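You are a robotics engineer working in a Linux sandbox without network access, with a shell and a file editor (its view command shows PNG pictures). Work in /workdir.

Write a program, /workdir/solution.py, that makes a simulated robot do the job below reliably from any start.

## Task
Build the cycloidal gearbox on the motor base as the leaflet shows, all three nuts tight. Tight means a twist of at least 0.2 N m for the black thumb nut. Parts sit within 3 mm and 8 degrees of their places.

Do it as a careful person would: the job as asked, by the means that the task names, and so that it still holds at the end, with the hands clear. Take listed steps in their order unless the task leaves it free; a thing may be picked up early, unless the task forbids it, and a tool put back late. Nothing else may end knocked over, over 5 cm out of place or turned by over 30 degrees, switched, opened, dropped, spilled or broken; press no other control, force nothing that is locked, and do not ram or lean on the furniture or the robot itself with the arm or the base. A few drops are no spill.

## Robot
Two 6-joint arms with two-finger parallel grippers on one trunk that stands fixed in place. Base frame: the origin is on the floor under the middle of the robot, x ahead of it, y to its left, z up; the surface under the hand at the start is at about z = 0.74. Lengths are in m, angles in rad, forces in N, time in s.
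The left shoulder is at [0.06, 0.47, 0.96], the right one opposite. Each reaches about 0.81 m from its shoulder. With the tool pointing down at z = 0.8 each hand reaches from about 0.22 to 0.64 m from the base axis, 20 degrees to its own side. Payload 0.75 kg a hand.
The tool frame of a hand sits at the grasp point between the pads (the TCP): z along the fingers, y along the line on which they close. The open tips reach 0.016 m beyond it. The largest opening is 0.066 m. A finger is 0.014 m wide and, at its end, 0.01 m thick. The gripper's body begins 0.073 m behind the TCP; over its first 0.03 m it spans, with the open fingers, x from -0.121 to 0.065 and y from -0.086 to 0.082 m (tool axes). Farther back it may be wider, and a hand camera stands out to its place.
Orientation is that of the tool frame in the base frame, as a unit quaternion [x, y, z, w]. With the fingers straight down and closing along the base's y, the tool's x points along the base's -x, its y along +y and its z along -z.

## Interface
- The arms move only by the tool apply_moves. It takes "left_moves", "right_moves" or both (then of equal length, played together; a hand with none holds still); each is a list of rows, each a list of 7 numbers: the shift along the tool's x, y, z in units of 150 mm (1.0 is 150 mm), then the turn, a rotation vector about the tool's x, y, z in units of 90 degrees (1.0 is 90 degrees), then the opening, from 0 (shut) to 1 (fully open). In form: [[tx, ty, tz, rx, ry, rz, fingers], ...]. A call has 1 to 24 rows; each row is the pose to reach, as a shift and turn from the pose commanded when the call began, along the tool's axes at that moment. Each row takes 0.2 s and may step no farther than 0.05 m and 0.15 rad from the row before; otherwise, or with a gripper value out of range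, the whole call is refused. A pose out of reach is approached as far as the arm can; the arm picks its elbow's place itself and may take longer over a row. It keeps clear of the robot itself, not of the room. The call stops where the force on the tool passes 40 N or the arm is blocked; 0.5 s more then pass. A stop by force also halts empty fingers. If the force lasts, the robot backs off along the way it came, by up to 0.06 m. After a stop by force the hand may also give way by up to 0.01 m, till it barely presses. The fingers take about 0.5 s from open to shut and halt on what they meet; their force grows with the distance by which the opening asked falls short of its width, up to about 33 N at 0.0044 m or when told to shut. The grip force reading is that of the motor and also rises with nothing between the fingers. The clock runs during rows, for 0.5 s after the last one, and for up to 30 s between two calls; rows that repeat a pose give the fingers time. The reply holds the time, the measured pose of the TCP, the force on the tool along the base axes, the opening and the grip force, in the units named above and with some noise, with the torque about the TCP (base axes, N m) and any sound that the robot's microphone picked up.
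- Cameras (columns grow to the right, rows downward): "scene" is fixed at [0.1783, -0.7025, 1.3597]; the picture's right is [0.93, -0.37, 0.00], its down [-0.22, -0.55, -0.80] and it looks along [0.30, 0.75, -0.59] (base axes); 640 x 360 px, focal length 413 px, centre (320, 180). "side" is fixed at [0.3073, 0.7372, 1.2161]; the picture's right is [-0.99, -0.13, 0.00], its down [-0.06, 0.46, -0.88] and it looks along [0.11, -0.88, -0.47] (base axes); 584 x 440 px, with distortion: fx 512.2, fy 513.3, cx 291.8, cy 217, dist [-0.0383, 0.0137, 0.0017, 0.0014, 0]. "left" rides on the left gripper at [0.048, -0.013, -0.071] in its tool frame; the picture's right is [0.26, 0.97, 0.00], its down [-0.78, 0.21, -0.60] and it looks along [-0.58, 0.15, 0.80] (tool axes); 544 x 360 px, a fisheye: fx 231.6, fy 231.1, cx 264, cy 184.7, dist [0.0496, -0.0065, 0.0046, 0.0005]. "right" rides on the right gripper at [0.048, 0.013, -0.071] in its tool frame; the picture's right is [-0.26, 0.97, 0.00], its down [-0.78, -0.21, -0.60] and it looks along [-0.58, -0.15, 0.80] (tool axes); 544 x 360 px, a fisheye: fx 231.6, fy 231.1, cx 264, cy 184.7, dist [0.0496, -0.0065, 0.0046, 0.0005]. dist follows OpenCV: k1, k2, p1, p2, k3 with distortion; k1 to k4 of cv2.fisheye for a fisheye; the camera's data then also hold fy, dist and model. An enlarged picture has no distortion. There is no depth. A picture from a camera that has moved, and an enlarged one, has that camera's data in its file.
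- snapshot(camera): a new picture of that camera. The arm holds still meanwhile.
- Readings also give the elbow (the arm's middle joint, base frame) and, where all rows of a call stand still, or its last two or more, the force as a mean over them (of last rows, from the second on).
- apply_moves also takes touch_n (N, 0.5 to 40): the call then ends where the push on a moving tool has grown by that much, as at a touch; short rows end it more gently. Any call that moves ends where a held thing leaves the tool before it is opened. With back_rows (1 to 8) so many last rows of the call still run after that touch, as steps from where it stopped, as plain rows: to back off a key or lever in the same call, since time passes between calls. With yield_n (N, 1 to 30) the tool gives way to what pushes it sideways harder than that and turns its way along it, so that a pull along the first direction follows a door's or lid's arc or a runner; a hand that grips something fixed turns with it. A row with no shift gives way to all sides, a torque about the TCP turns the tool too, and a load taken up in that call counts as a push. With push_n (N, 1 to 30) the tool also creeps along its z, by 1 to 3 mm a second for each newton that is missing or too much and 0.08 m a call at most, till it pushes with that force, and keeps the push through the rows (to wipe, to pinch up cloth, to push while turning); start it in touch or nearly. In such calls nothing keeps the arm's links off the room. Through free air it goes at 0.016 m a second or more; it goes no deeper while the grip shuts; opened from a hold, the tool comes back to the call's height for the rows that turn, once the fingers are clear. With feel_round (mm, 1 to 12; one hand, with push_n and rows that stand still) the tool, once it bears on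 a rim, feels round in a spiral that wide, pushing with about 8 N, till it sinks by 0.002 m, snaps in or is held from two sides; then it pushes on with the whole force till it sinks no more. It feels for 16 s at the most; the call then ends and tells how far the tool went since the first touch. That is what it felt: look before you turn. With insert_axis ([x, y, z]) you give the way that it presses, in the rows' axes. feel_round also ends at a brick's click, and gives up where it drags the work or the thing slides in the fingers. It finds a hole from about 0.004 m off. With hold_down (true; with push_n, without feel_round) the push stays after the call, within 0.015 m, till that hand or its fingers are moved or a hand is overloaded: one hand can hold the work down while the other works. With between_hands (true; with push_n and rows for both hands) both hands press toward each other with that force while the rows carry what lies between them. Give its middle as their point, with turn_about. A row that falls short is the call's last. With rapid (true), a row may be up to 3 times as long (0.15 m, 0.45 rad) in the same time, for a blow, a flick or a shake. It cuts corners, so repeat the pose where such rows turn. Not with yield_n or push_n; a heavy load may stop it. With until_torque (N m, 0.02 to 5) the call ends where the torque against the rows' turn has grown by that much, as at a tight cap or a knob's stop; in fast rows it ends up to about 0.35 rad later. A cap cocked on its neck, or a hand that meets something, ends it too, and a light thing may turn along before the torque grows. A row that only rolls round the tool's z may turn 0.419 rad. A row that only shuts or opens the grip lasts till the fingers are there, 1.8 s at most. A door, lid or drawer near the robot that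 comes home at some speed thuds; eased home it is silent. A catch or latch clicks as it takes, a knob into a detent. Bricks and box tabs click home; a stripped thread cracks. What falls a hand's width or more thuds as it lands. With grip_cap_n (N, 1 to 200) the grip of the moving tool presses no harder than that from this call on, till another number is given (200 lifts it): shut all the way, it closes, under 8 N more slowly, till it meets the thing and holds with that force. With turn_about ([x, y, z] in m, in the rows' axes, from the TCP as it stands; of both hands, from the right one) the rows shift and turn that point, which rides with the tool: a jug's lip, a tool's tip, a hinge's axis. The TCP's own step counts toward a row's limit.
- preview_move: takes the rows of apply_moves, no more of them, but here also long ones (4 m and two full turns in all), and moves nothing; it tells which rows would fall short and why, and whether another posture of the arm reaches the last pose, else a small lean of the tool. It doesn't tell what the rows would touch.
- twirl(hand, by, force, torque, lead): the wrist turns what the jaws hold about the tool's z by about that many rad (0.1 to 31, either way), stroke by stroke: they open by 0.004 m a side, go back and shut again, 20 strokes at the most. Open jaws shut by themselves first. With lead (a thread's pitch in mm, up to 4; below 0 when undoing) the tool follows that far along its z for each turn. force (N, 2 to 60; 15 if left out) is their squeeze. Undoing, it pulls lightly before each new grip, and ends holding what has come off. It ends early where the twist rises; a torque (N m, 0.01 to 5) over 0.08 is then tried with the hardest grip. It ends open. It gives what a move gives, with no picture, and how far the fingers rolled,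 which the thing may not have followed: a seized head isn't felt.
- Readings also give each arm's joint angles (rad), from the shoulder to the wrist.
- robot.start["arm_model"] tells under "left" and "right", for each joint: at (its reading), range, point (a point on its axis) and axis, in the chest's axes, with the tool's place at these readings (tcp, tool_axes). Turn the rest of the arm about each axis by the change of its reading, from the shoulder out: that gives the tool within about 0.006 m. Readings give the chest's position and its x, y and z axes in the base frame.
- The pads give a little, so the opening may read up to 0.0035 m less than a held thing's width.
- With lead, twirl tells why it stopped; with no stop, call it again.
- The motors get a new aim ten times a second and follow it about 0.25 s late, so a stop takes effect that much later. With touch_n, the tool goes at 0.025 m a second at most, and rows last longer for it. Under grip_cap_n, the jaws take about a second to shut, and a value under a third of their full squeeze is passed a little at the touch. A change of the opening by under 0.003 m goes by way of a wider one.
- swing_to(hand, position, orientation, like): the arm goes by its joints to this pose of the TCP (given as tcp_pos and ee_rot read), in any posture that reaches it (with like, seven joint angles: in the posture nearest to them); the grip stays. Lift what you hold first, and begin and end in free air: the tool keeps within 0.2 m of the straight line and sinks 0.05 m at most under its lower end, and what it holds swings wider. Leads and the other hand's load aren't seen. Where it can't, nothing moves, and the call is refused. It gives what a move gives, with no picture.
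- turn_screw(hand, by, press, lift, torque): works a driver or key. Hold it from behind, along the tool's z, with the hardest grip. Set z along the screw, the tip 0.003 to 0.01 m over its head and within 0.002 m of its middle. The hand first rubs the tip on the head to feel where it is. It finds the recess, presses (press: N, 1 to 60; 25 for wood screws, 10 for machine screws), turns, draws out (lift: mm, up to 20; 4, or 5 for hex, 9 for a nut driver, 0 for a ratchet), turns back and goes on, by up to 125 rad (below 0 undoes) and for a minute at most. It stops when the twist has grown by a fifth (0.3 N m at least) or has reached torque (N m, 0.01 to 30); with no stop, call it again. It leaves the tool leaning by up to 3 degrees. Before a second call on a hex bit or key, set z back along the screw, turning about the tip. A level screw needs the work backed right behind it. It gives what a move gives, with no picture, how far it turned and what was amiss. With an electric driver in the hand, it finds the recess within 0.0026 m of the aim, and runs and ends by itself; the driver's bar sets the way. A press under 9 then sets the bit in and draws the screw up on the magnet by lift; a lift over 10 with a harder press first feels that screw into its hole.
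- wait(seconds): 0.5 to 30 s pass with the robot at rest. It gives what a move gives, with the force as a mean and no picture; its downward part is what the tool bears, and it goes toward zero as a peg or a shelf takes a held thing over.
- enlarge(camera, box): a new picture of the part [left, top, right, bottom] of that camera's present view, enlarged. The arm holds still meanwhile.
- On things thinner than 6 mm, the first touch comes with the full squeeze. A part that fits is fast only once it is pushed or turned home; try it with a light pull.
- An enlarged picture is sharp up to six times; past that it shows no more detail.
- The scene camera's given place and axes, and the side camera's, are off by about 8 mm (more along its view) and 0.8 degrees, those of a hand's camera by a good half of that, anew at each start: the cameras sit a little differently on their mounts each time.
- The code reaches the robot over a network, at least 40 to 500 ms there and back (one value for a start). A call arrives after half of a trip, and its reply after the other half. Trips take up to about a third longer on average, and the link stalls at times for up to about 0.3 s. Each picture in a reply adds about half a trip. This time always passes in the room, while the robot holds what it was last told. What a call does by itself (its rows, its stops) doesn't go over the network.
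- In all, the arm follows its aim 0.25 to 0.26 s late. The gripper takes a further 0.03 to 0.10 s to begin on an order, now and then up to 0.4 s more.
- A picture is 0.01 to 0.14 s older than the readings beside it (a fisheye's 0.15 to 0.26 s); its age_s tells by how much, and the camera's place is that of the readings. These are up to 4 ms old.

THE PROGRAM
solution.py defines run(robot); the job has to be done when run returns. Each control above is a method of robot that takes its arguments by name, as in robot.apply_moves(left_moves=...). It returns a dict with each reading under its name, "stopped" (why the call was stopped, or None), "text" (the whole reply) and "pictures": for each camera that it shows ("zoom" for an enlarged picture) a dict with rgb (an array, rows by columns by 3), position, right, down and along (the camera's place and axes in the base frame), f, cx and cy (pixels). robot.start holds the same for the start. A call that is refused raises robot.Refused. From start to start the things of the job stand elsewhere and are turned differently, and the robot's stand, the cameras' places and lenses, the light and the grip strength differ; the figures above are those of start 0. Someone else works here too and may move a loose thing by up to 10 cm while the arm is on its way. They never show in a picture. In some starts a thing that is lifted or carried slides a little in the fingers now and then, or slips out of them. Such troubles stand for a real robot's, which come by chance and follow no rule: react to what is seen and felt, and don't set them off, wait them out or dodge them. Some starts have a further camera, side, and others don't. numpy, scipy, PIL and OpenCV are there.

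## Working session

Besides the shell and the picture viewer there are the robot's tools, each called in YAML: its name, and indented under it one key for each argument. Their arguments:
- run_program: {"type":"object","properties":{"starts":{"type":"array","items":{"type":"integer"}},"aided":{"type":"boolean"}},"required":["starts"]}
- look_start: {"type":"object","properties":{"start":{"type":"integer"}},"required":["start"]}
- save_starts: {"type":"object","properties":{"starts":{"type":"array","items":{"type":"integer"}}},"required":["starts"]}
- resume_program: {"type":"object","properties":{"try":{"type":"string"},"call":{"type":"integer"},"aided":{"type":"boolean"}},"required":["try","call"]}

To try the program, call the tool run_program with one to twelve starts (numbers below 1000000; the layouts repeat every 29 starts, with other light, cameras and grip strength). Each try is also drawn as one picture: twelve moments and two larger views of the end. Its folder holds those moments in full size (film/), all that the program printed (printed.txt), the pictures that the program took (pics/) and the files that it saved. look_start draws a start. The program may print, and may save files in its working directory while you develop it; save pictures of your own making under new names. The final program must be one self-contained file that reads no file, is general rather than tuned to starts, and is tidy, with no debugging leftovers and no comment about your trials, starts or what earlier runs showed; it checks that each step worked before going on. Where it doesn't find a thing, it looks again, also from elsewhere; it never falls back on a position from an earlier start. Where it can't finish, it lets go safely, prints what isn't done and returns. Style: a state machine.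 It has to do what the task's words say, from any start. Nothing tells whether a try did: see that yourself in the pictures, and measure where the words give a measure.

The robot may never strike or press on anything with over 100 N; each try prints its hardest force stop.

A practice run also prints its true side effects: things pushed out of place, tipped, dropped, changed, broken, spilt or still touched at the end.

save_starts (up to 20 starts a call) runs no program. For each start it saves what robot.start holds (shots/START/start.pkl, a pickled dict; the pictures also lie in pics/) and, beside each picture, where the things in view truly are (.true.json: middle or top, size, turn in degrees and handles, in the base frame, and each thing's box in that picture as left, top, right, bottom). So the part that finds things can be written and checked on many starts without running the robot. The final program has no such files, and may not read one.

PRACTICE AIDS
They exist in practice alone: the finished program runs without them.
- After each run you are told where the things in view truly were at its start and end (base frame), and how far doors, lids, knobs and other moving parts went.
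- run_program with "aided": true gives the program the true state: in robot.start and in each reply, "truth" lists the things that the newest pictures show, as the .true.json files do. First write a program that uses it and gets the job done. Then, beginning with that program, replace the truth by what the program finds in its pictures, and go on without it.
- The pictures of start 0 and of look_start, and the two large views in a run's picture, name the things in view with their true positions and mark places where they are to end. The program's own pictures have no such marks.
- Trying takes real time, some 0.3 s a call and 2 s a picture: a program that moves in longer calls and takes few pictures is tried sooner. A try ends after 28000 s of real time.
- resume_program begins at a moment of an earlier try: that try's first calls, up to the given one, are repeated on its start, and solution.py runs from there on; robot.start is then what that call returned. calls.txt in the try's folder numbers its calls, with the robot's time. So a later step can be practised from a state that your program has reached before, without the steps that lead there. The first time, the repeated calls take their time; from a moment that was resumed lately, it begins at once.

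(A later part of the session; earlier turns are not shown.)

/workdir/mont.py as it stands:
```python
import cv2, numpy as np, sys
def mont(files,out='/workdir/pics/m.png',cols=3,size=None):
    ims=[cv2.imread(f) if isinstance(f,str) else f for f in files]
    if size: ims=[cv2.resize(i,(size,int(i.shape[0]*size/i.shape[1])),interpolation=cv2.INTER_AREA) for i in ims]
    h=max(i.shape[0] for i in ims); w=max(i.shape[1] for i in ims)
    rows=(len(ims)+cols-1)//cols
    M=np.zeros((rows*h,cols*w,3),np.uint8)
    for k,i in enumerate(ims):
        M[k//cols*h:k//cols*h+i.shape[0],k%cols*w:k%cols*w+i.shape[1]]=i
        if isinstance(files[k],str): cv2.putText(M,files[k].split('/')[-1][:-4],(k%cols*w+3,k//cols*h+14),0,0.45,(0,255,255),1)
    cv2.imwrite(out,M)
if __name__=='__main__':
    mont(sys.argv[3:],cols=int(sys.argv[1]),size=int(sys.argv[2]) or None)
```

```bash
cd /workdir && cat src/e_find.py src/f_plan.py
```

```text
# ---------------------------------------------------------------- finding things

def find_ring(view):
    """Looks all over a view for the base's ring of seven dark holes."""
    step = 0.002
    plane = np.stack(np.meshgrid(np.arange(0.15, 0.8, step), np.arange(-0.45, 0.45, step), TABLE + PLATE,
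                                 indexing="ij"), -1)[:, :, 0]
    pixels = view.project(plane)
    top = view.sample(view.tones(), pixels).mean(-1)
    dark = np.clip(cv2.GaussianBlur(top, (0, 0), 4) - cv2.GaussianBlur(top, (0, 0), 1.3), -0.1, 0.15) * view.shows(pixels)
    dark -= cv2.GaussianBlur(dark, (0, 0), 4)
    rings = []
    for size in (0.92, 0.96, 1.0, 1.04, 1.08):
        for yaw in np.arange(-4, 5) * 2 * np.pi / 63:
            holes = np.round(HOLES @ rot_z(yaw)[:2, :2].T * size * MM / step).astype(int)
            darkness = np.array([np.roll(dark, -hole, (0, 1)) for hole in holes])
            darkness = darkness.mean(0) - 0.7 * darkness.std(0)
            middle = plane.reshape(-1, 3)[darkness.argmax()]
            rings.append((darkness.max(), Pose(view.pose.p + (middle - view.pose.p) / size, rot_z(yaw))))
    return max(rings, key=lambda found: found[0])[1]


def fit_base(view, ring):
    """The ring of holes is the same after a seventh of a turn: the posts tell which turn is right."""
    fits = [Fit(BASE, [view], ring @ Pose(R=rot_z(k * 2 * np.pi / 7)), [0.01] * 3 + [0.06] * 3, (2.5, 2, 1.5, 1, 0.7, 0.4))
            for k in range(7)]
    return max(fits, key=lambda fit: fit.score)


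def fit_roughly_known(view, shape, guesses, reach):
    """Fits the base within reach of one of some guesses."""
    guess = scan(shape, [view], guesses, grid(reach, 0.003), 0.003)[0]
    guess = Fit(shape, [view], guess, [0.01] * 3 + [0.05] * 3, (3, 2.5, 2, 1.5, 1, 0.7)).pose
    return Fit(shape, [view], guess, [0.005] * 3 + [0.03] * 3, (0.7, 0.4, 0.25))


def find_fingers(arm):
    """Fits the fingertips in their own hand's camera."""
    view = arm.photograph((arm.tool(UP * 0.012), arm.width / 2 + 0.014))
    view.pose = arm.mount()
    view.covered[:] = 0
    shape = fingers_shape(arm.width)
    shifts = np.concatenate([grid(0.014, 0.001) + [0, 0, z] for z in np.arange(-0.018, 0.019, 0.0015)])
    guess = scan(shape, [view], [Pose()], shifts, 0.001)[0]
    return view, Fit(shape, [view], guess, [0.005] * 3 + [0.01] * 3, (1, 0.6, 0.3, 0.2))


def fit_resting(view, thing, reach, solids):
    """Fits a part that rests within reach of where it is thought to be."""
    shape, turns = thing.kind.shape, thing.kind.spins(0.07)
    spread = np.array([0.003, 0.003, 0.002, 0.01, 0.01, 0.001])
    pose = scan(shape, [view], [thing.pose], grid(reach, 0.001), 0.001, solids)[0]
    if len(turns) > 1:
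        pose = Fit(shape, [view], pose, spread, (1, 0.6), solids).pose
        pose = scan(shape, [view], [pose @ spin for spin in turns], grid(0.001, 0.0005), 0.0004, solids)[0]
        spread[5] = 0.1
    return Fit(shape, [view], pose, spread, (1, 0.6, 0.3, 0.15), solids)


def fit_gripped(view, kind, tool, held, solids):
    """Fits a part between the fingers. It can only have slid, or swung about the line on which they close."""
    axis = held.R[:, 2] * [1, 0, 1] / length(held.R[::2, 2])
    guess = tool @ Pose(held.p * [1, 0, 1], turn(np.cross(held.R[:, 2], axis)) @ held.R)
    axes = tool.R @ np.array([np.cross([0, 1, 0], axis), [0, 1, 0], axis]).T
    spread = np.array([0.002, 0.0004, 0.002, 0.01, 0.04, 0.05 if kind.symmetry else 0.001])
    prior = np.kron(np.eye(2), axes) @ np.diag(spread ** -2) @ np.kron(np.eye(2), axes).T
    pivot = Pose(UP * kind.grip_height)
    swung = [(guess @ pivot).nudged(np.r_[0, 0, 0, axes[:, 1] * angle]) @ pivot.inverse() for angle in np.arange(-9, 10) * 0.07]
    slid = scan(kind.shape, [view], swung, grid(0.01, 0.001)[:, [0, 2, 1]] @ axes.T, 0.0007, solids)[0]
    still, moved = (Fit(kind.shape, [view], pose, prior, (1.5, 1, 0.6, 0.3, 0.15), solids) for pose in (guess, slid))
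    return moved if moved.score > still.score + 0.05 else still


def fit_seated(view, kind, seat, solids):
    """Fits a part that is on its seat, or stuck somewhere above it."""
    pose = scan(kind.shape, [view], [seat], np.arange(-0.008, 0.03, 0.0005)[:, None] * seat.R[:, 2], 0.0005, solids)[0]
    spread = [0.0003, 0.0003, 0.002, 0.01, 0.01, 0.02 if kind.symmetry else 0.001]
    return Fit(kind.shape, [view], pose, spread, (1, 0.6, 0.3, 0.2), solids)


class TableTop:
    """What some views show on the table. Their median, seen from straight above, tells where to look closer."""

    STEP = 0.002
    WOOD = np.array([0.23, 0.01, -0.35])

    def __init__(self, views, station, solids):
        self.views, self.solids = views, solids
        xs, ys = np.arange(-0.215, 0.255, self.STEP), np.arange(-0.345, 0.395, self.STEP)
        self.places = np.stack(np.meshgrid(station[0] + xs, station[1] + ys, TABLE + 0.013, indexing="ij"), -1)[:, :, 0]
        layers = []
        for view in views:
            pixels = view.project(self.places)
            seen = view.shows(pixels) & (length(self.places - view.pose.p) < 0.55)
            seen[seen] = ~hidden(self.places[seen], view.pose.p, solids[:1])
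            tones = view.sample(view.tones(), pixels)
            layers.append(np.ma.array(tones - np.median(tones[seen], 0), mask=np.repeat(~seen, 3)))
        self.tones = np.ma.median(np.ma.array(layers), 0).filled(0).astype(np.float32)

    def wood(self):
        """Points on top of the roller holder."""
        mask = np.uint8(length(self.tones - self.WOOD) < 0.22)
        for operation in (cv2.MORPH_CLOSE, cv2.MORPH_OPEN):
            mask = cv2.morphologyEx(mask, operation, np.ones((9, 9)), borderValue=0)
        return self.places[::3, ::3][cv2.dilate(mask, np.ones((3, 3)))[::3, ::3] > 0] + UP * 0.005

    def spots(self, kind):
        """Places that have this kind's tint, the most marked first."""
        blur = kind.grip_width / 3 / self.STEP
        inner, outer = (cv2.GaussianBlur(self.tones, (0, 0), factor * blur) for factor in (1, 2.5))
        marked = (inner - outer) @ kind.tint / (kind.tint @ kind.tint)
        peaks = (marked == cv2.dilate(marked, np.ones((9, 9)))) & (marked > 0.15)
        peaks &= length(inner - kind.tint) < max(0.5, 0.5 * length(kind.tint))
        return self.places[peaks][np.argsort(-marked[peaks])]

    def match(self, kind, spot):
        """The pose near a spot at which a part's edges show best, and how clearly."""
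        views = [view for view in self.views
                 if view.shows(view.project(spot[None]))[0] and not hidden(spot[None], view.pose.p, self.solids)[0]]
        views = sorted(views, key=lambda view: length(view.pose.p - spot))[:6]
        poses = [Pose([*spot[:2], TABLE]) @ spin for spin in kind.spins(7 if kind is CAM else 0.15)]
        if not views:
            return poses[0], 0.0
        pose, score = scan(kind.shape, views, poses, grid(0.005 + kind.height / 5, 0.0015), 0.001, self.solids)
        return pose, score / kind.clarity

    def find(self, kind, count, taken, refuted, least):
        """Up to so many parts of a kind, away from the points that other things take.

        A place counts for less each time that a close look has refuted it."""
        spots = [spot for spot in self.spots(kind) if length(taken[:, :2] - spot[:2]).min() > 0.008][:count * 2 + 6]
        matches, things = [], []
        for pose, clarity in (self.match(kind, spot) for spot in spots):
            doubts = sum(other.kind is kind and length(other.pose.p - pose.p) < 0.012 for other in refuted)
            matches.append((clarity * 0.75 ** doubts, pose))
        for clarity, pose in sorted(matches, key=lambda match: -match[0]):
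            if clarity > least and all(length(pose.p - thing.pose.p) > 1.5 * kind.radius for thing in things):
                things.append(Thing(kind, pose))
        return things[:count]


# ---------------------------------------------------------------- room for the hand

def box_corners(xs, ys, zs):
    return np.array([[x, y, z] for x in xs for y in ys for z in zs]) * MM


# The fingers' rail, the camera, the housing opposite it, and the wrist.
BODY = [np.r_[box_corners((-20, 20), (-76, 76), (-72, -98)), box_corners((-36, 34), (-50, 50), (-94, -98))],
        box_corners((20, 67), (-24, 24), (-71, -95)), box_corners((-115, -30), (-28, 28), (-85, -135)),
        box_corners((-38, 32), (-32, 32), (-98, -240))]


class Room:
    """What stands at the station, as points."""

    def __init__(self, station, points):
        self.origin, self.points = np.r_[station[:2], TABLE], points

    def free_places(self, radius):
        """Places on the table that leave room round a part, the handiest first."""
        places = self.origin + grid(0.24, 0.02)
        places = places[abs(places[:, 0] - self.origin[0] + 0.02) < 0.17 - radius / 2]
        gaps = np.array([length(self.points[:, :2] - place[:2]).min() for place in places]) - radius
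        chosen = []
        for k in np.argsort(length(places[:, :2] - [0.33, 0]) - 5 * np.minimum(gaps, 0.04)):
            if gaps[k] > 0.015 and all(length(places[k] - other) > 0.07 for other in chosen):
                chosen.append(places[k])
        return chosen


class Hand:
    """The hand's bulk at one opening."""

    def __init__(self, width):
        pieces = [*finger_hulls(width), *BODY]
        planes = [np.unique(ConvexHull(piece).equations.round(6), axis=0) for piece in pieces]
        self.firsts = np.cumsum([0] + [len(faces) for faces in planes[:-1]])
        self.planes, self.corners = np.concatenate(planes), np.concatenate(pieces)

    def crowding(self, room, tool):
        """A cost that rises steeply as the hand nears a thing, the table or the station's bounds."""
        points = tool.inverse()(room.points)
        near = points[(abs(points - [-0.02, 0, -0.11]) < [0.11, 0.09, 0.14]).all(1)]
        ahead, aside, up = (tool(self.corners) - room.origin).T
        heights = near @ self.planes[:, :3].T + self.planes[:, 3]
        things = np.maximum.reduceat(heights, self.firsts, 1).min(initial=min(up.min() + 0.004, 0.014))
        leaflet = (0.22 - ahead) * 0.87 + up * 0.5
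        neighbours = np.maximum(0.35 - abs(aside), up - 0.22)
        bounds = min(leaflet.min(), neighbours.min())
        return np.exp(min(2 - things / 0.002, 9)) + np.exp(min(-1 - bounds / 0.015, 9))


# ---------------------------------------------------------------- choosing grips

HEADINGS = np.arange(36) * np.pi / 18
TILTS = np.arange(-2, 11) / 10
OPEN_BY, RELEASE_BY = 0.012, 0.005
REGRIP_COST = 1.5


def grip_on(kind, heading, tilt, rise=0.0):
    """The tool's pose in the axes of the part that it grips."""
    axes = leaning(heading, tilt)
    return Pose(UP * (kind.grip_height + 0.003 * abs(tilt) + rise) - axes @ TIP * MM, axes)


def spun(steps):
    return Pose(R=rot_z(HEADINGS[steps]))


class Stance:
    """A part at one pose, with the cost of each grip on it by arm, tilt and heading.

    onward is what it costs to go on from here, for each turn that the part may be put down in."""

    def __init__(self, arms, room, kind, pose, is_seat=False):
        self.room, self.pose, self.is_seat = room, pose, is_seat
        self.hand = Hand(kind.grip_width + (RELEASE_BY if is_seat else OPEN_BY))
        grips = [[grip_on(kind, heading, tilt) for heading in HEADINGS] for tilt in TILTS]
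        self.costs = np.array([[[self.cost(arm, grip) for grip in row] for row in grips] for arm in arms])
        self.onward = np.where(np.arange(len(HEADINGS)) * kind.symmetry % len(HEADINGS) == 0, 0, np.inf)

    def cost(self, arm, grip):
        tool = self.pose @ grip
        strain = arm.strain(tool)
        if strain == np.inf:
            return strain
        slant = np.arccos(np.clip(-tool.R[2, 2], -1, 1))
        poor_view = 2 * slant ** 2 + 2 * max(0, tool.R[2, 0]) + 25 * self.is_seat * max(0, slant - 0.4) ** 2
        return strain + 0.3 * arm.strain(tool.shifted(UP * 0.07)) + poor_view + self.hand.crowding(self.room, tool)

    def turned(self, steps):
        """The costs for the part turned by so many heading steps."""
        return np.roll(self.costs, -steps, -1)

    def prospects(self):
        """For each grip, the least cost of putting the part here and going on."""
        return np.min([self.turned(steps) + cost for steps, cost in enumerate(self.onward)], 0)


class Route:
    """Where a part may be carried: to its seat, or where that is awkward to a stop on the table for a new grip."""

    def __init__(self, arms, room, kind, seat):
        self.arms, self.room, self.kind = arms, room, kind
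        self.seat = Stance(arms, room, kind, seat, is_seat=True)
        self.ends, self.has_stops = [self.seat], False

    def add_stops(self):
        for place in [] if self.has_stops else self.room.free_places(self.kind.radius)[:6]:
            stop, prospects = Stance(self.arms, self.room, self.kind, Pose(place)), self.seat.prospects()
            stop.onward = [REGRIP_COST + min((stop.turned(k) + prospects).min(), 99) for k in range(len(HEADINGS))]
            self.ends.append(stop)
        self.has_stops = True

    def avoid_seat(self):
        self.add_stops()
        self.ends = [end for end in self.ends if not end.is_seat]

    def choose_grip(self, start, arm_there=None):
        """The arm and the grip to take the part with. An arm that is there already rather stays as it is."""
        if arm_there:
            axes = start.pose.R.T @ arm_there.tool.R
            start.costs += [[[0.1 * length(turn_of(leaning(heading, tilt) @ axes.T)) if arm is arm_there else 0.5
                              for heading in HEADINGS] for tilt in TILTS] for arm in self.arms]
        if (start.costs + self.seat.prospects()).min() > 3:
            self.add_stops()
        ways = [(start.costs + end.turned(steps) + cost, end, steps) for end in self.ends for steps, cost in enumerate(end.onward)]
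        costs, end, steps = min(ways, key=lambda way: way[0].min(), default=(np.array(np.inf), None, 0))
        if costs.min() == np.inf:
            raise Trouble("the %s is out of reach" % self.kind.name)
        which, row, column = np.unravel_index(costs.argmin(), costs.shape)
        arm, first = self.arms[which], np.array([HEADINGS[column], TILTS[row], 0.0])

        def total(x):
            grip = grip_on(self.kind, *x)
            return min(start.cost(arm, grip) + end.cost(arm, spun(steps) @ grip) + 200 * x[2], 1e5)

        highest = self.kind.height - self.kind.grip_height - 0.007
        best = minimize(total, first, method="Nelder-Mead", bounds=[(None, None), (None, None), (0, highest)],
                        options={"initial_simplex": first + np.r_[[[0, 0, 0]], np.diag([0.08, 0.05, highest / 2])], "maxfev": 80})
        if best.fun > 60:
            raise Trouble("there is no room to grip the %s" % self.kind.name)
        return arm, grip_on(self.kind, *best.x)

    def choose_goal(self, arm, grip):
        """For the grip as it turned out: the stance to go to, and the part's turn there."""
        for _ in range(2):
            ways = [(end.cost(arm, spun(steps) @ grip) + cost, end, spun(steps))
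                    for end in self.ends for steps, cost in enumerate(end.onward) if cost < np.inf]
            cost, end, spin = min(ways, key=lambda way: way[0], default=(np.inf, None, None))
            if cost < 5:
                break
            self.add_stops()
        if cost > 200:
            raise Trouble("there is no place to put the %s" % self.kind.name)
        return end, spin


def turned_about(pose, centre, angle):
    return Pose(centre, rot_z(angle)) @ pose.shifted(-centre)


def screwing_pose(arms, head):
    """The arm, and its most upright tool pose, to turn a nut whose head is there."""
    ways = []
    for arm, tilt in itertools.product(arms, np.arange(0, 0.6, 0.02)):
        tool = Pose(head, leaning(arm.heading(head), tilt)) @ Pose(-UP * NUT_DEPTH)
        poses = [tool.shifted(UP * 0.025), turned_about(tool, head, 0.6), turned_about(tool, head, -0.6)]
        ways.append((sum(arm.strain(pose) for pose in poses) + 30 * tilt ** 2, arm, tool))
    return min(ways, key=lambda way: way[0])[1:]
```

```bash
cd /workdir && cat devlog.py z0.py z2.py dev.py tr.py
```

```text
# ---- development only
import pickle as _pickle, time as _time, traceback as _tb, os as _os
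np.set_printoptions(suppress=True,precision=4,linewidth=200)
class Logged:
    def __init__(s,robot):
        s.r=robot; s.start=robot.start; s.Refused=robot.Refused; s.log=[('start',{},s.strip(robot.start),0)]; s.notes=[]; s.t0=_time.time(); s.truth={}; s.see(robot.start)
    def see(s,r):
        t=r.get('truth') or []
        if isinstance(t,dict): t=t.get('things',[])
        s.last_truth=t or getattr(s,'last_truth',[])
    def strip(s,r):
        r=dict(r)
        if r.get('pictures'): r['pictures']={k:{a:b for a,b in p.items() if a!='rgb'} for k,p in r['pictures'].items()}
        return r
    def __getattr__(s,name):
        if name.startswith('__'): raise AttributeError(name)
        def f(**k):
            try: r=getattr(s.r,name)(**k)
            except s.Refused as e:
                s.log.append((name,k,{'refused':str(e)},_time.time()-s.t0)); raise
            s.see(r); s.log.append((name,k,s.strip(r),_time.time()-s.t0)); return r
        return f
    def n(s): return len(s.log)-1
    def keep(s,**k): s.notes.append(dict(n=s.n(),**k))
    def save(s): open('log.pkl','wb').write(_dumps((s.log,s.notes)))
    def checkpoint(s,job,name=None): open('ck_%s.pkl'%(name or s.n()),'wb').write(_dumps(job)); s.save()
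class _P(_pickle.Pickler):
    def persistent_id(s,o):
        if isinstance(o,Logged): return ('robot',)
        if isinstance(o,Kind): return ('g',o.name.upper())
        if isinstance(o,type) and globals().get(o.__name__) is o and o.__module__==Pose.__module__: return ('g',o.__name__)
def _dumps(x):
    import io; b=io.BytesIO(); _P(b,2).dump(x); return b.getvalue()
def _loads(path,robot=None,G=None):
    class U(_pickle.Unpickler):
        def persistent_load(s,i): return robot if i[0]=='robot' else (G or globals()).get(i[1],Job)
    return U(open(path,'rb')).load()
LOGGED=None; _LINES=[]; _print=print; _VERBOSE=True
def say(*a,end=' '): _LINES.append(' '.join(str(x) for x in a)+end)
def _mm(v): return '('+','.join('%.1f'%x for x in np.atleast_1d(v)*1e3)+')'
def print(*a,**k):
    if LOGGED: say('\n***',*a); _print(LOGGED.n(),*a,**k)
    else: _print(*a,**k)
def run(robot):
    global LOGGED
    LOGGED=r=Logged(robot)
    try: main(r)
    except Exception: print(_tb.format_exc()[-1500:])
    finally: r.save(); print('calls',r.n(),'real %.0f s'%(_time.time()-r.t0)); open('trace.txt','w').write(''.join(_LINES))
def _wrap(owner,name,after=None,before=None):
    old=getattr(owner,name) if owner else globals()[name]
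    def new(*a,**k):
        if LOGGED and before: before(*a,**k)
        out=old(*a,**k)
        if LOGGED and after: after(out,*a,**k)
        return out
    new.__name__=name
    setattr(owner,name,new) if owner else globals().__setitem__(name,new)
_wrap(Arm,'photograph',lambda v,s,*a:setattr(v,'call',s.robot.n()))
def _note(tag,v,shape,pose,score,solids=()): LOGGED.keep(tag=tag,call=v.call,view=(v.pose,v.q,v.width,v.turn,cv2.imencode('.png',v.covered)[1]),items=[(shape,pose)],score=score,solids=solids)
_wrap(Job,'learn',before=lambda s,v,f,l:say(l[0]+'%.2f/%d'%(f.score,f.count)))
_wrap(None,'fit_resting',lambda f,v,t,reach,so:(say('look %.2f'%f.score,_mm(f.pose.minus(t.pose)[[0,1,2,5]])),_note('look',v,t.kind,f.pose,f.score,so)))
_wrap(None,'fit_gripped',lambda f,v,k,tool,held,so:(say('hand %.2f'%f.score,_mm((tool.inverse()@f.pose).minus(held)[[0,1,2,4,5]])),_note('hand',v,k,f.pose,f.score,so)))
_wrap(None,'fit_seated',lambda f,v,k,seat,so:(say('seated %.2f'%f.score,_mm(f.pose.minus(seat)[[0,1,2,5]])),_note('seated',v,k,f.pose,f.score,so)))
_FITS=[]
_wrap(Fit,'__init__',lambda o,s,*a,**k:_FITS.__setitem__(slice(None),[s]))
def _sighted(out,s):
    f=_FITS[0]; _note('base',out[0],None,f.pose,f.score); say('base %.2f/%d'%(f.score,f.count),_mm(f.pose.minus(s._before)[:3]))
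    if s.held: say('off',_mm((f.pose.inverse()@s.arm.tool@s.held).minus(s.goal)))
_wrap(Job,'sight',_sighted,lambda s:setattr(s,'_before',s.base))
_wrap(Arm,'go',lambda m,s,*a:say('go',_mm(m[:3])))
_wrap(Arm,'set_width',lambda m,s,*a:say('w%.1f'%(s.width*1e3)))
_wrap(Arm,'twist',lambda m,s:say('T%.2f/%.2f'%(s.torque[2],s.torque@s.tool.R[:,2]/s.tool.R[2,2])))
_wrap(Route,'choose_grip',lambda o,s,st,*a:say('plan',o[0].name,'tilt %.2f cost %.1f'%(np.arccos(-o[1].R[2,2]),st.cost(*o))))
_wrap(Route,'choose_goal',lambda o,s,arm,g:say('seat' if o[0].is_seat else 'stop','%.1f'%o[0].cost(arm,o[1]@g)))
def _state(name):
    def before(s):
        if name in ('choose','screw','tighten','recover'):
            route,s.route=s.route,(None if name=='choose' else s.route); LOGGED.checkpoint(s); s.route=route; open('trace.txt','w').write(''.join(_LINES))
        say('\n%s%d t%.0f %s'%('' if name=='choose' else '  ',LOGGED.n(),_time.time()-LOGGED.t0,name))
        if name=='approach': say(s.thing.kind.name,s.thing.pose.p[:2].round(3))
    _wrap(Job,name,(lambda o,s:say([(t.kind.name[:2],*t.pose.p[:2].round(3).tolist()) for t in s.loose])) if name=='take_stock' else None,before)
for _n in 'prepare survey take_stock choose approach take bring set_down insert inspect screw tighten recover give_up finish'.split(): _state(_n)
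def resumed(r,path):
    j=_loads(path,r)
    for a in j.arms: a.read({**r.start,'stopped':None})
    return j
def main(r):
    Job(r).run()
def steady(a):
    leads=a.LEAD+a.LEAD_BY_LOAD*gravity_torques(a.q); a.send([a.q+leads.mean(0)])
class X(Job):
    def yaw(s,shot=True):
        if shot: s.arm.photograph((s.base.p+UP*0.02,0.08))
        T=s.robot.last_truth; p=(s.base@s.seat.pose).p
        n=[t for t in T if 'nut' in t['name'] and length(np.array(t['centre'][:2])-p[:2])<0.025]; b=[t for t in T if 'motor' in t['name'] or 'cover' in t['name']]
        c=[t['yaw'] for t in b if 'cover' in t['name']]
        s.where=[(t['centre'][:2],t['yaw']) for t in b][:1]
        return n[0]['yaw']-c[0]
    def past(s): return (s.y0-s.yaw()+180)%360-180
    def at(s,a): return turned_about(s.tool,s.centre,-a)
    def start(s,a,dz=0,dx=0,tilt=0):
        arm=s.arm; arm.set_width(NUT_OPENING) if arm.opening==0 else 0
        s.tool=Pose(s.centre+UP*dz,leaning(arm.heading(s.centre),s.tilt+tilt))@Pose([-dx,0,-NUT_DEPTH]); s.a=a
        arm.go((arm.tool.shifted(UP*0.004),0.05),(s.at(a).shifted(UP*0.004),0.1),(s.at(a),0.02)); steady(arm)
    def turn(s,by,speed):
        aa=s.a+np.linspace(0,by,int(abs(by)/speed)+2)[1:]; off=s.arm.aim-s.arm.within_reach(s.at(s.a)); s.a=aa[-1]
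        s.arm.send([s.arm.within_reach(s.at(x))+off for x in aa])
    def loosen(s):
        for _ in range(6):
            p=s.past()
            if p<-8: break
            s.start(0.7); s.grip_nut(200)
            for k in range(3):
                s.turn(-0.45,0.05 if p>5 else 0.14); p=s.past(); say('L',p)
                if p<-8: break
        if p<-14: s.start(0); s.grip_nut(200); s.turn(np.radians(-12-p),0.14)
        say('from',s.past(),s.where,'\n')
    def screw(s):
        say('\nSCREW',s.robot.n()); s.robot.checkpoint(s)
        tool=s.approach_nut(); arm=s.arm; s.y0=s.yaw(); s.centre=(s.seen@Pose([*s.seat.pose.p[:2],NUT_HOME+NUT_HEAD])).p; s.tilt=np.arccos(-tool.R[2,2])
        s.start(0,0.002)
        for stroke in range(7):
            arm.roll(-5.2*(1 if stroke else 0.5)); say(_mm(arm.tool.p-s.tool.p)); s.grip_nut(14); arm.roll(5.2); arm.twist(); arm.set_width(NUT_OPENING)
        arm.roll(-2.6); arm.lift(0.02); s.nut_height=s.measure(s.nut_pose())[1]; s.centre=(s.seen@Pose([*s.seat.pose.p[:2],NUT_HOME+NUT_HEAD])).p
        p=s.past(); p=p-360 if p>40 else p; say('\nafter long',p,_mm(s.nut_height),'t',int(_time.time()-s.robot.t0))
        while p<-16:
            by=min(1.6,np.radians(-14-p)); s.start(-by/2); s.grip_nut(200); s.turn(by,0.14); p=s.past(); p=p-360 if p>40 else p
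        say('\nF',s.robot.log[-2][2][arm.name+'_gripper_force'],'RAMP'); s.start(-0.5); s.grip_nut(200)
        for k in range(22): s.turn(0.035,0.14); say('%.3f'%arm.q[5],'%.2f'%arm.torque[2],s.past(),'|')
        s.robot.checkpoint(s); say('\n'); s.loosen()
        def test(name,f,**k):
            t0=_time.time(); s.start(-0.7,**k); f(); say('\nTEST',name,k,'T%.2f'%arm.torque[2],'past',s.past(),'real %.0f'%(_time.time()-t0)); open('trace.txt','w').write(''.join(_LINES))
        def normal(): s.grip_nut(200); s.turn(1.4,0.14)
        def quick(): s.grip_nut(200); arm.roll(1.6)
        def snap():
            arm.set_width(0.05); arm.roll(-1.2); arm.play([np.r_[0,0,0,0,0,0.4*(k+1)] for k in range(6)],[0.75]+[0]*5,grip_cap_n=200); arm.aim=arm.aim+np.eye(6)[5]*2.4
        def slow(): s.grip_nut(200); s.turn(1.4,0.02)
        tests=[('normal',normal,{}),('quick',quick,{}),('deep',normal,dict(dz=-0.002)),('high',normal,dict(dz=0.005)),('back',normal,dict(dx=-0.0035)),('front',normal,dict(dx=0.008)),('tilt',normal,dict(tilt=0.35)),('snap',snap,{})]
        for name,f,k in tests:
            try: test(name,f,**k)
            except Trouble as e: say('TROUBLE',name,e); s.back_off(); s.approach_nut()
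            arm.set_width(NUT_OPENING); arm.lift(0.02); s.measure(s.nut_pose()); s.centre=(s.seen@Pose([*s.seat.pose.p[:2],NUT_HOME+NUT_HEAD])).p; s.loosen()
        test('slow',slow); test('slow',slow); say(s.where)
        arm.set_width(NUT_OPENING); arm.lift(0.03)
    def recover(s):
        if s.setbacks>1 or s.nut_height: return None
        return Job.recover(s)
def main(r):
    j=X(r); j.steps=j.steps[4:]; j.run()
import pickle,glob,os,sys,time
for f in sorted(glob.glob('/workdir/src/[a-h]_*.py')): exec(compile(open(f).read(),f,'exec'))
exec(open('/workdir/devlog.py').read())
from mont import mont
np.set_printoptions(suppress=True,precision=4,linewidth=200)
def draw(view,items,k=1,g=0.7,solids=()):
    im=(255*(view.rgb[:,:,::-1]/255.)**g).astype(np.uint8); im=cv2.resize(im,None,fx=k,fy=k,interpolation=cv2.INTER_CUBIC)
    for n,(shape,pose) in enumerate(items):
        for u in outline_in(view,shape,pose,solids)[1]: cv2.circle(im,tuple(np.round(((u+.5)*k-.5)*16).astype(int).tolist()),14,[(0,0,255),(0,255,255),(255,255,0),(255,0,255)][n%4],-1,cv2.LINE_AA,4)
    return im
def crop(im,view,p,r,k=1,size=500):
    u=(view.project(p)+.5)*k; R=r*view.scale(p)*k
    return cv2.warpAffine(im,np.array([[size/2/R,0,size/2-u[0]*size/2/R],[0,size/2/R,size/2-u[1]*size/2/R]]),(size,size),flags=cv2.INTER_LINEAR)
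def load(run):
    d=glob.glob(f'/workdir/runs/{run:03d}_*')[0] if isinstance(run,int) else run
    log,notes=_loads(d+'/log.pkl'); fs=sorted(glob.glob(d+'/pics/*.png'),key=lambda f:int(os.path.basename(f).split('_')[0])); 
    first=[f for f in fs if os.path.basename(f).startswith('000_')]; rest=fs[len(fs)-sum(len(l[2].get('pictures') or {}) for l in log[1:]):]; i=0
    for n,(name,k,r,t) in enumerate(log):
        for cam,p in (r.get('pictures') or {}).items():
            if n==0: p['file']=d+f'/pics/000_{cam}.png'
            else: p['file']=rest[i]; i+=1
    return log,notes
def pic(log,n,cam=None):
    P=log[n][2]['pictures']; p=dict(P[cam] if cam else list(P.values())[0]); p['rgb']=cv2.imread(p['file'])[:,:,::-1]; return p
loads=_loads

def noted(run,tags=None):
    log,notes=load(run); out=[]
    for n in notes:
        if 'view' in n and (tags is None or n['tag'] in tags):
            k=n['n']
            while not log[k][2].get('pictures'): k-=1
            v=View(pic(log,k),n['view'][0]); v.q,v.width,v.turn=n['view'][1:4]; v.note=n; v.call=k
            if len(n['view'])>4: v.covered=cv2.imdecode(n['view'][4],0)
            out.append(v)
    return out
def shot(v,size=400,items=None,r=None,k=2):
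    items=items or [(getattr(s,'shape',s),p) for s,p in v.note['items']]
    kind,p=v.note['items'][-1]; h=getattr(kind,'height',0); r=r or max(getattr(kind,'radius',.068),h/2)*1.25
    im=crop(draw(v,items,k),v,p(UP*h/2),r,k,size); cv2.putText(im,'%d %s'%(v.call,v.note['tag']),(2,12),0,.45,(0,255,255)); return im
if 'Job' not in globals():
    class Job: pass
from dev import *
def calls(run,ck,lo,hi,first=0):
    log,notes=load(run); j=loads(ck)
    for n in range(lo,min(hi,len(log))):
        name,k,r,t=log[n]
        h=[x for x in ('left','right') if x+'_moves' in k or k.get('hand')==x]
        if not h or 'refused' in r: print(n,name,r.get('refused','')); continue
        h=h[0]; a=[x for x in j.arms if x.name==h][0]
        a.read({**r,'stopped':None}); T=j.base.inverse()@a.tool
        print(n,name[:5],h[0],{x.replace(h+'_',''):(len(y) if isinstance(y,list) else y) for x,y in k.items() if x not in('hand','position','orientation','like')},'t%.0f'%t,r['t'],(T.p*1e3).round(1),'tilt %.2f'%np.arccos(-T.R[2,2]),a.q.round(2),'w%.1f'%(a.width*1e3),r[h+'_contact_force'],r[h+'_ft_torque'],r.get('stopped') or '')
    return log,notes,j
if __name__=='__main__': calls(sys.argv[1],sys.argv[2],int(sys.argv[3]),int(sys.argv[4]))
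```

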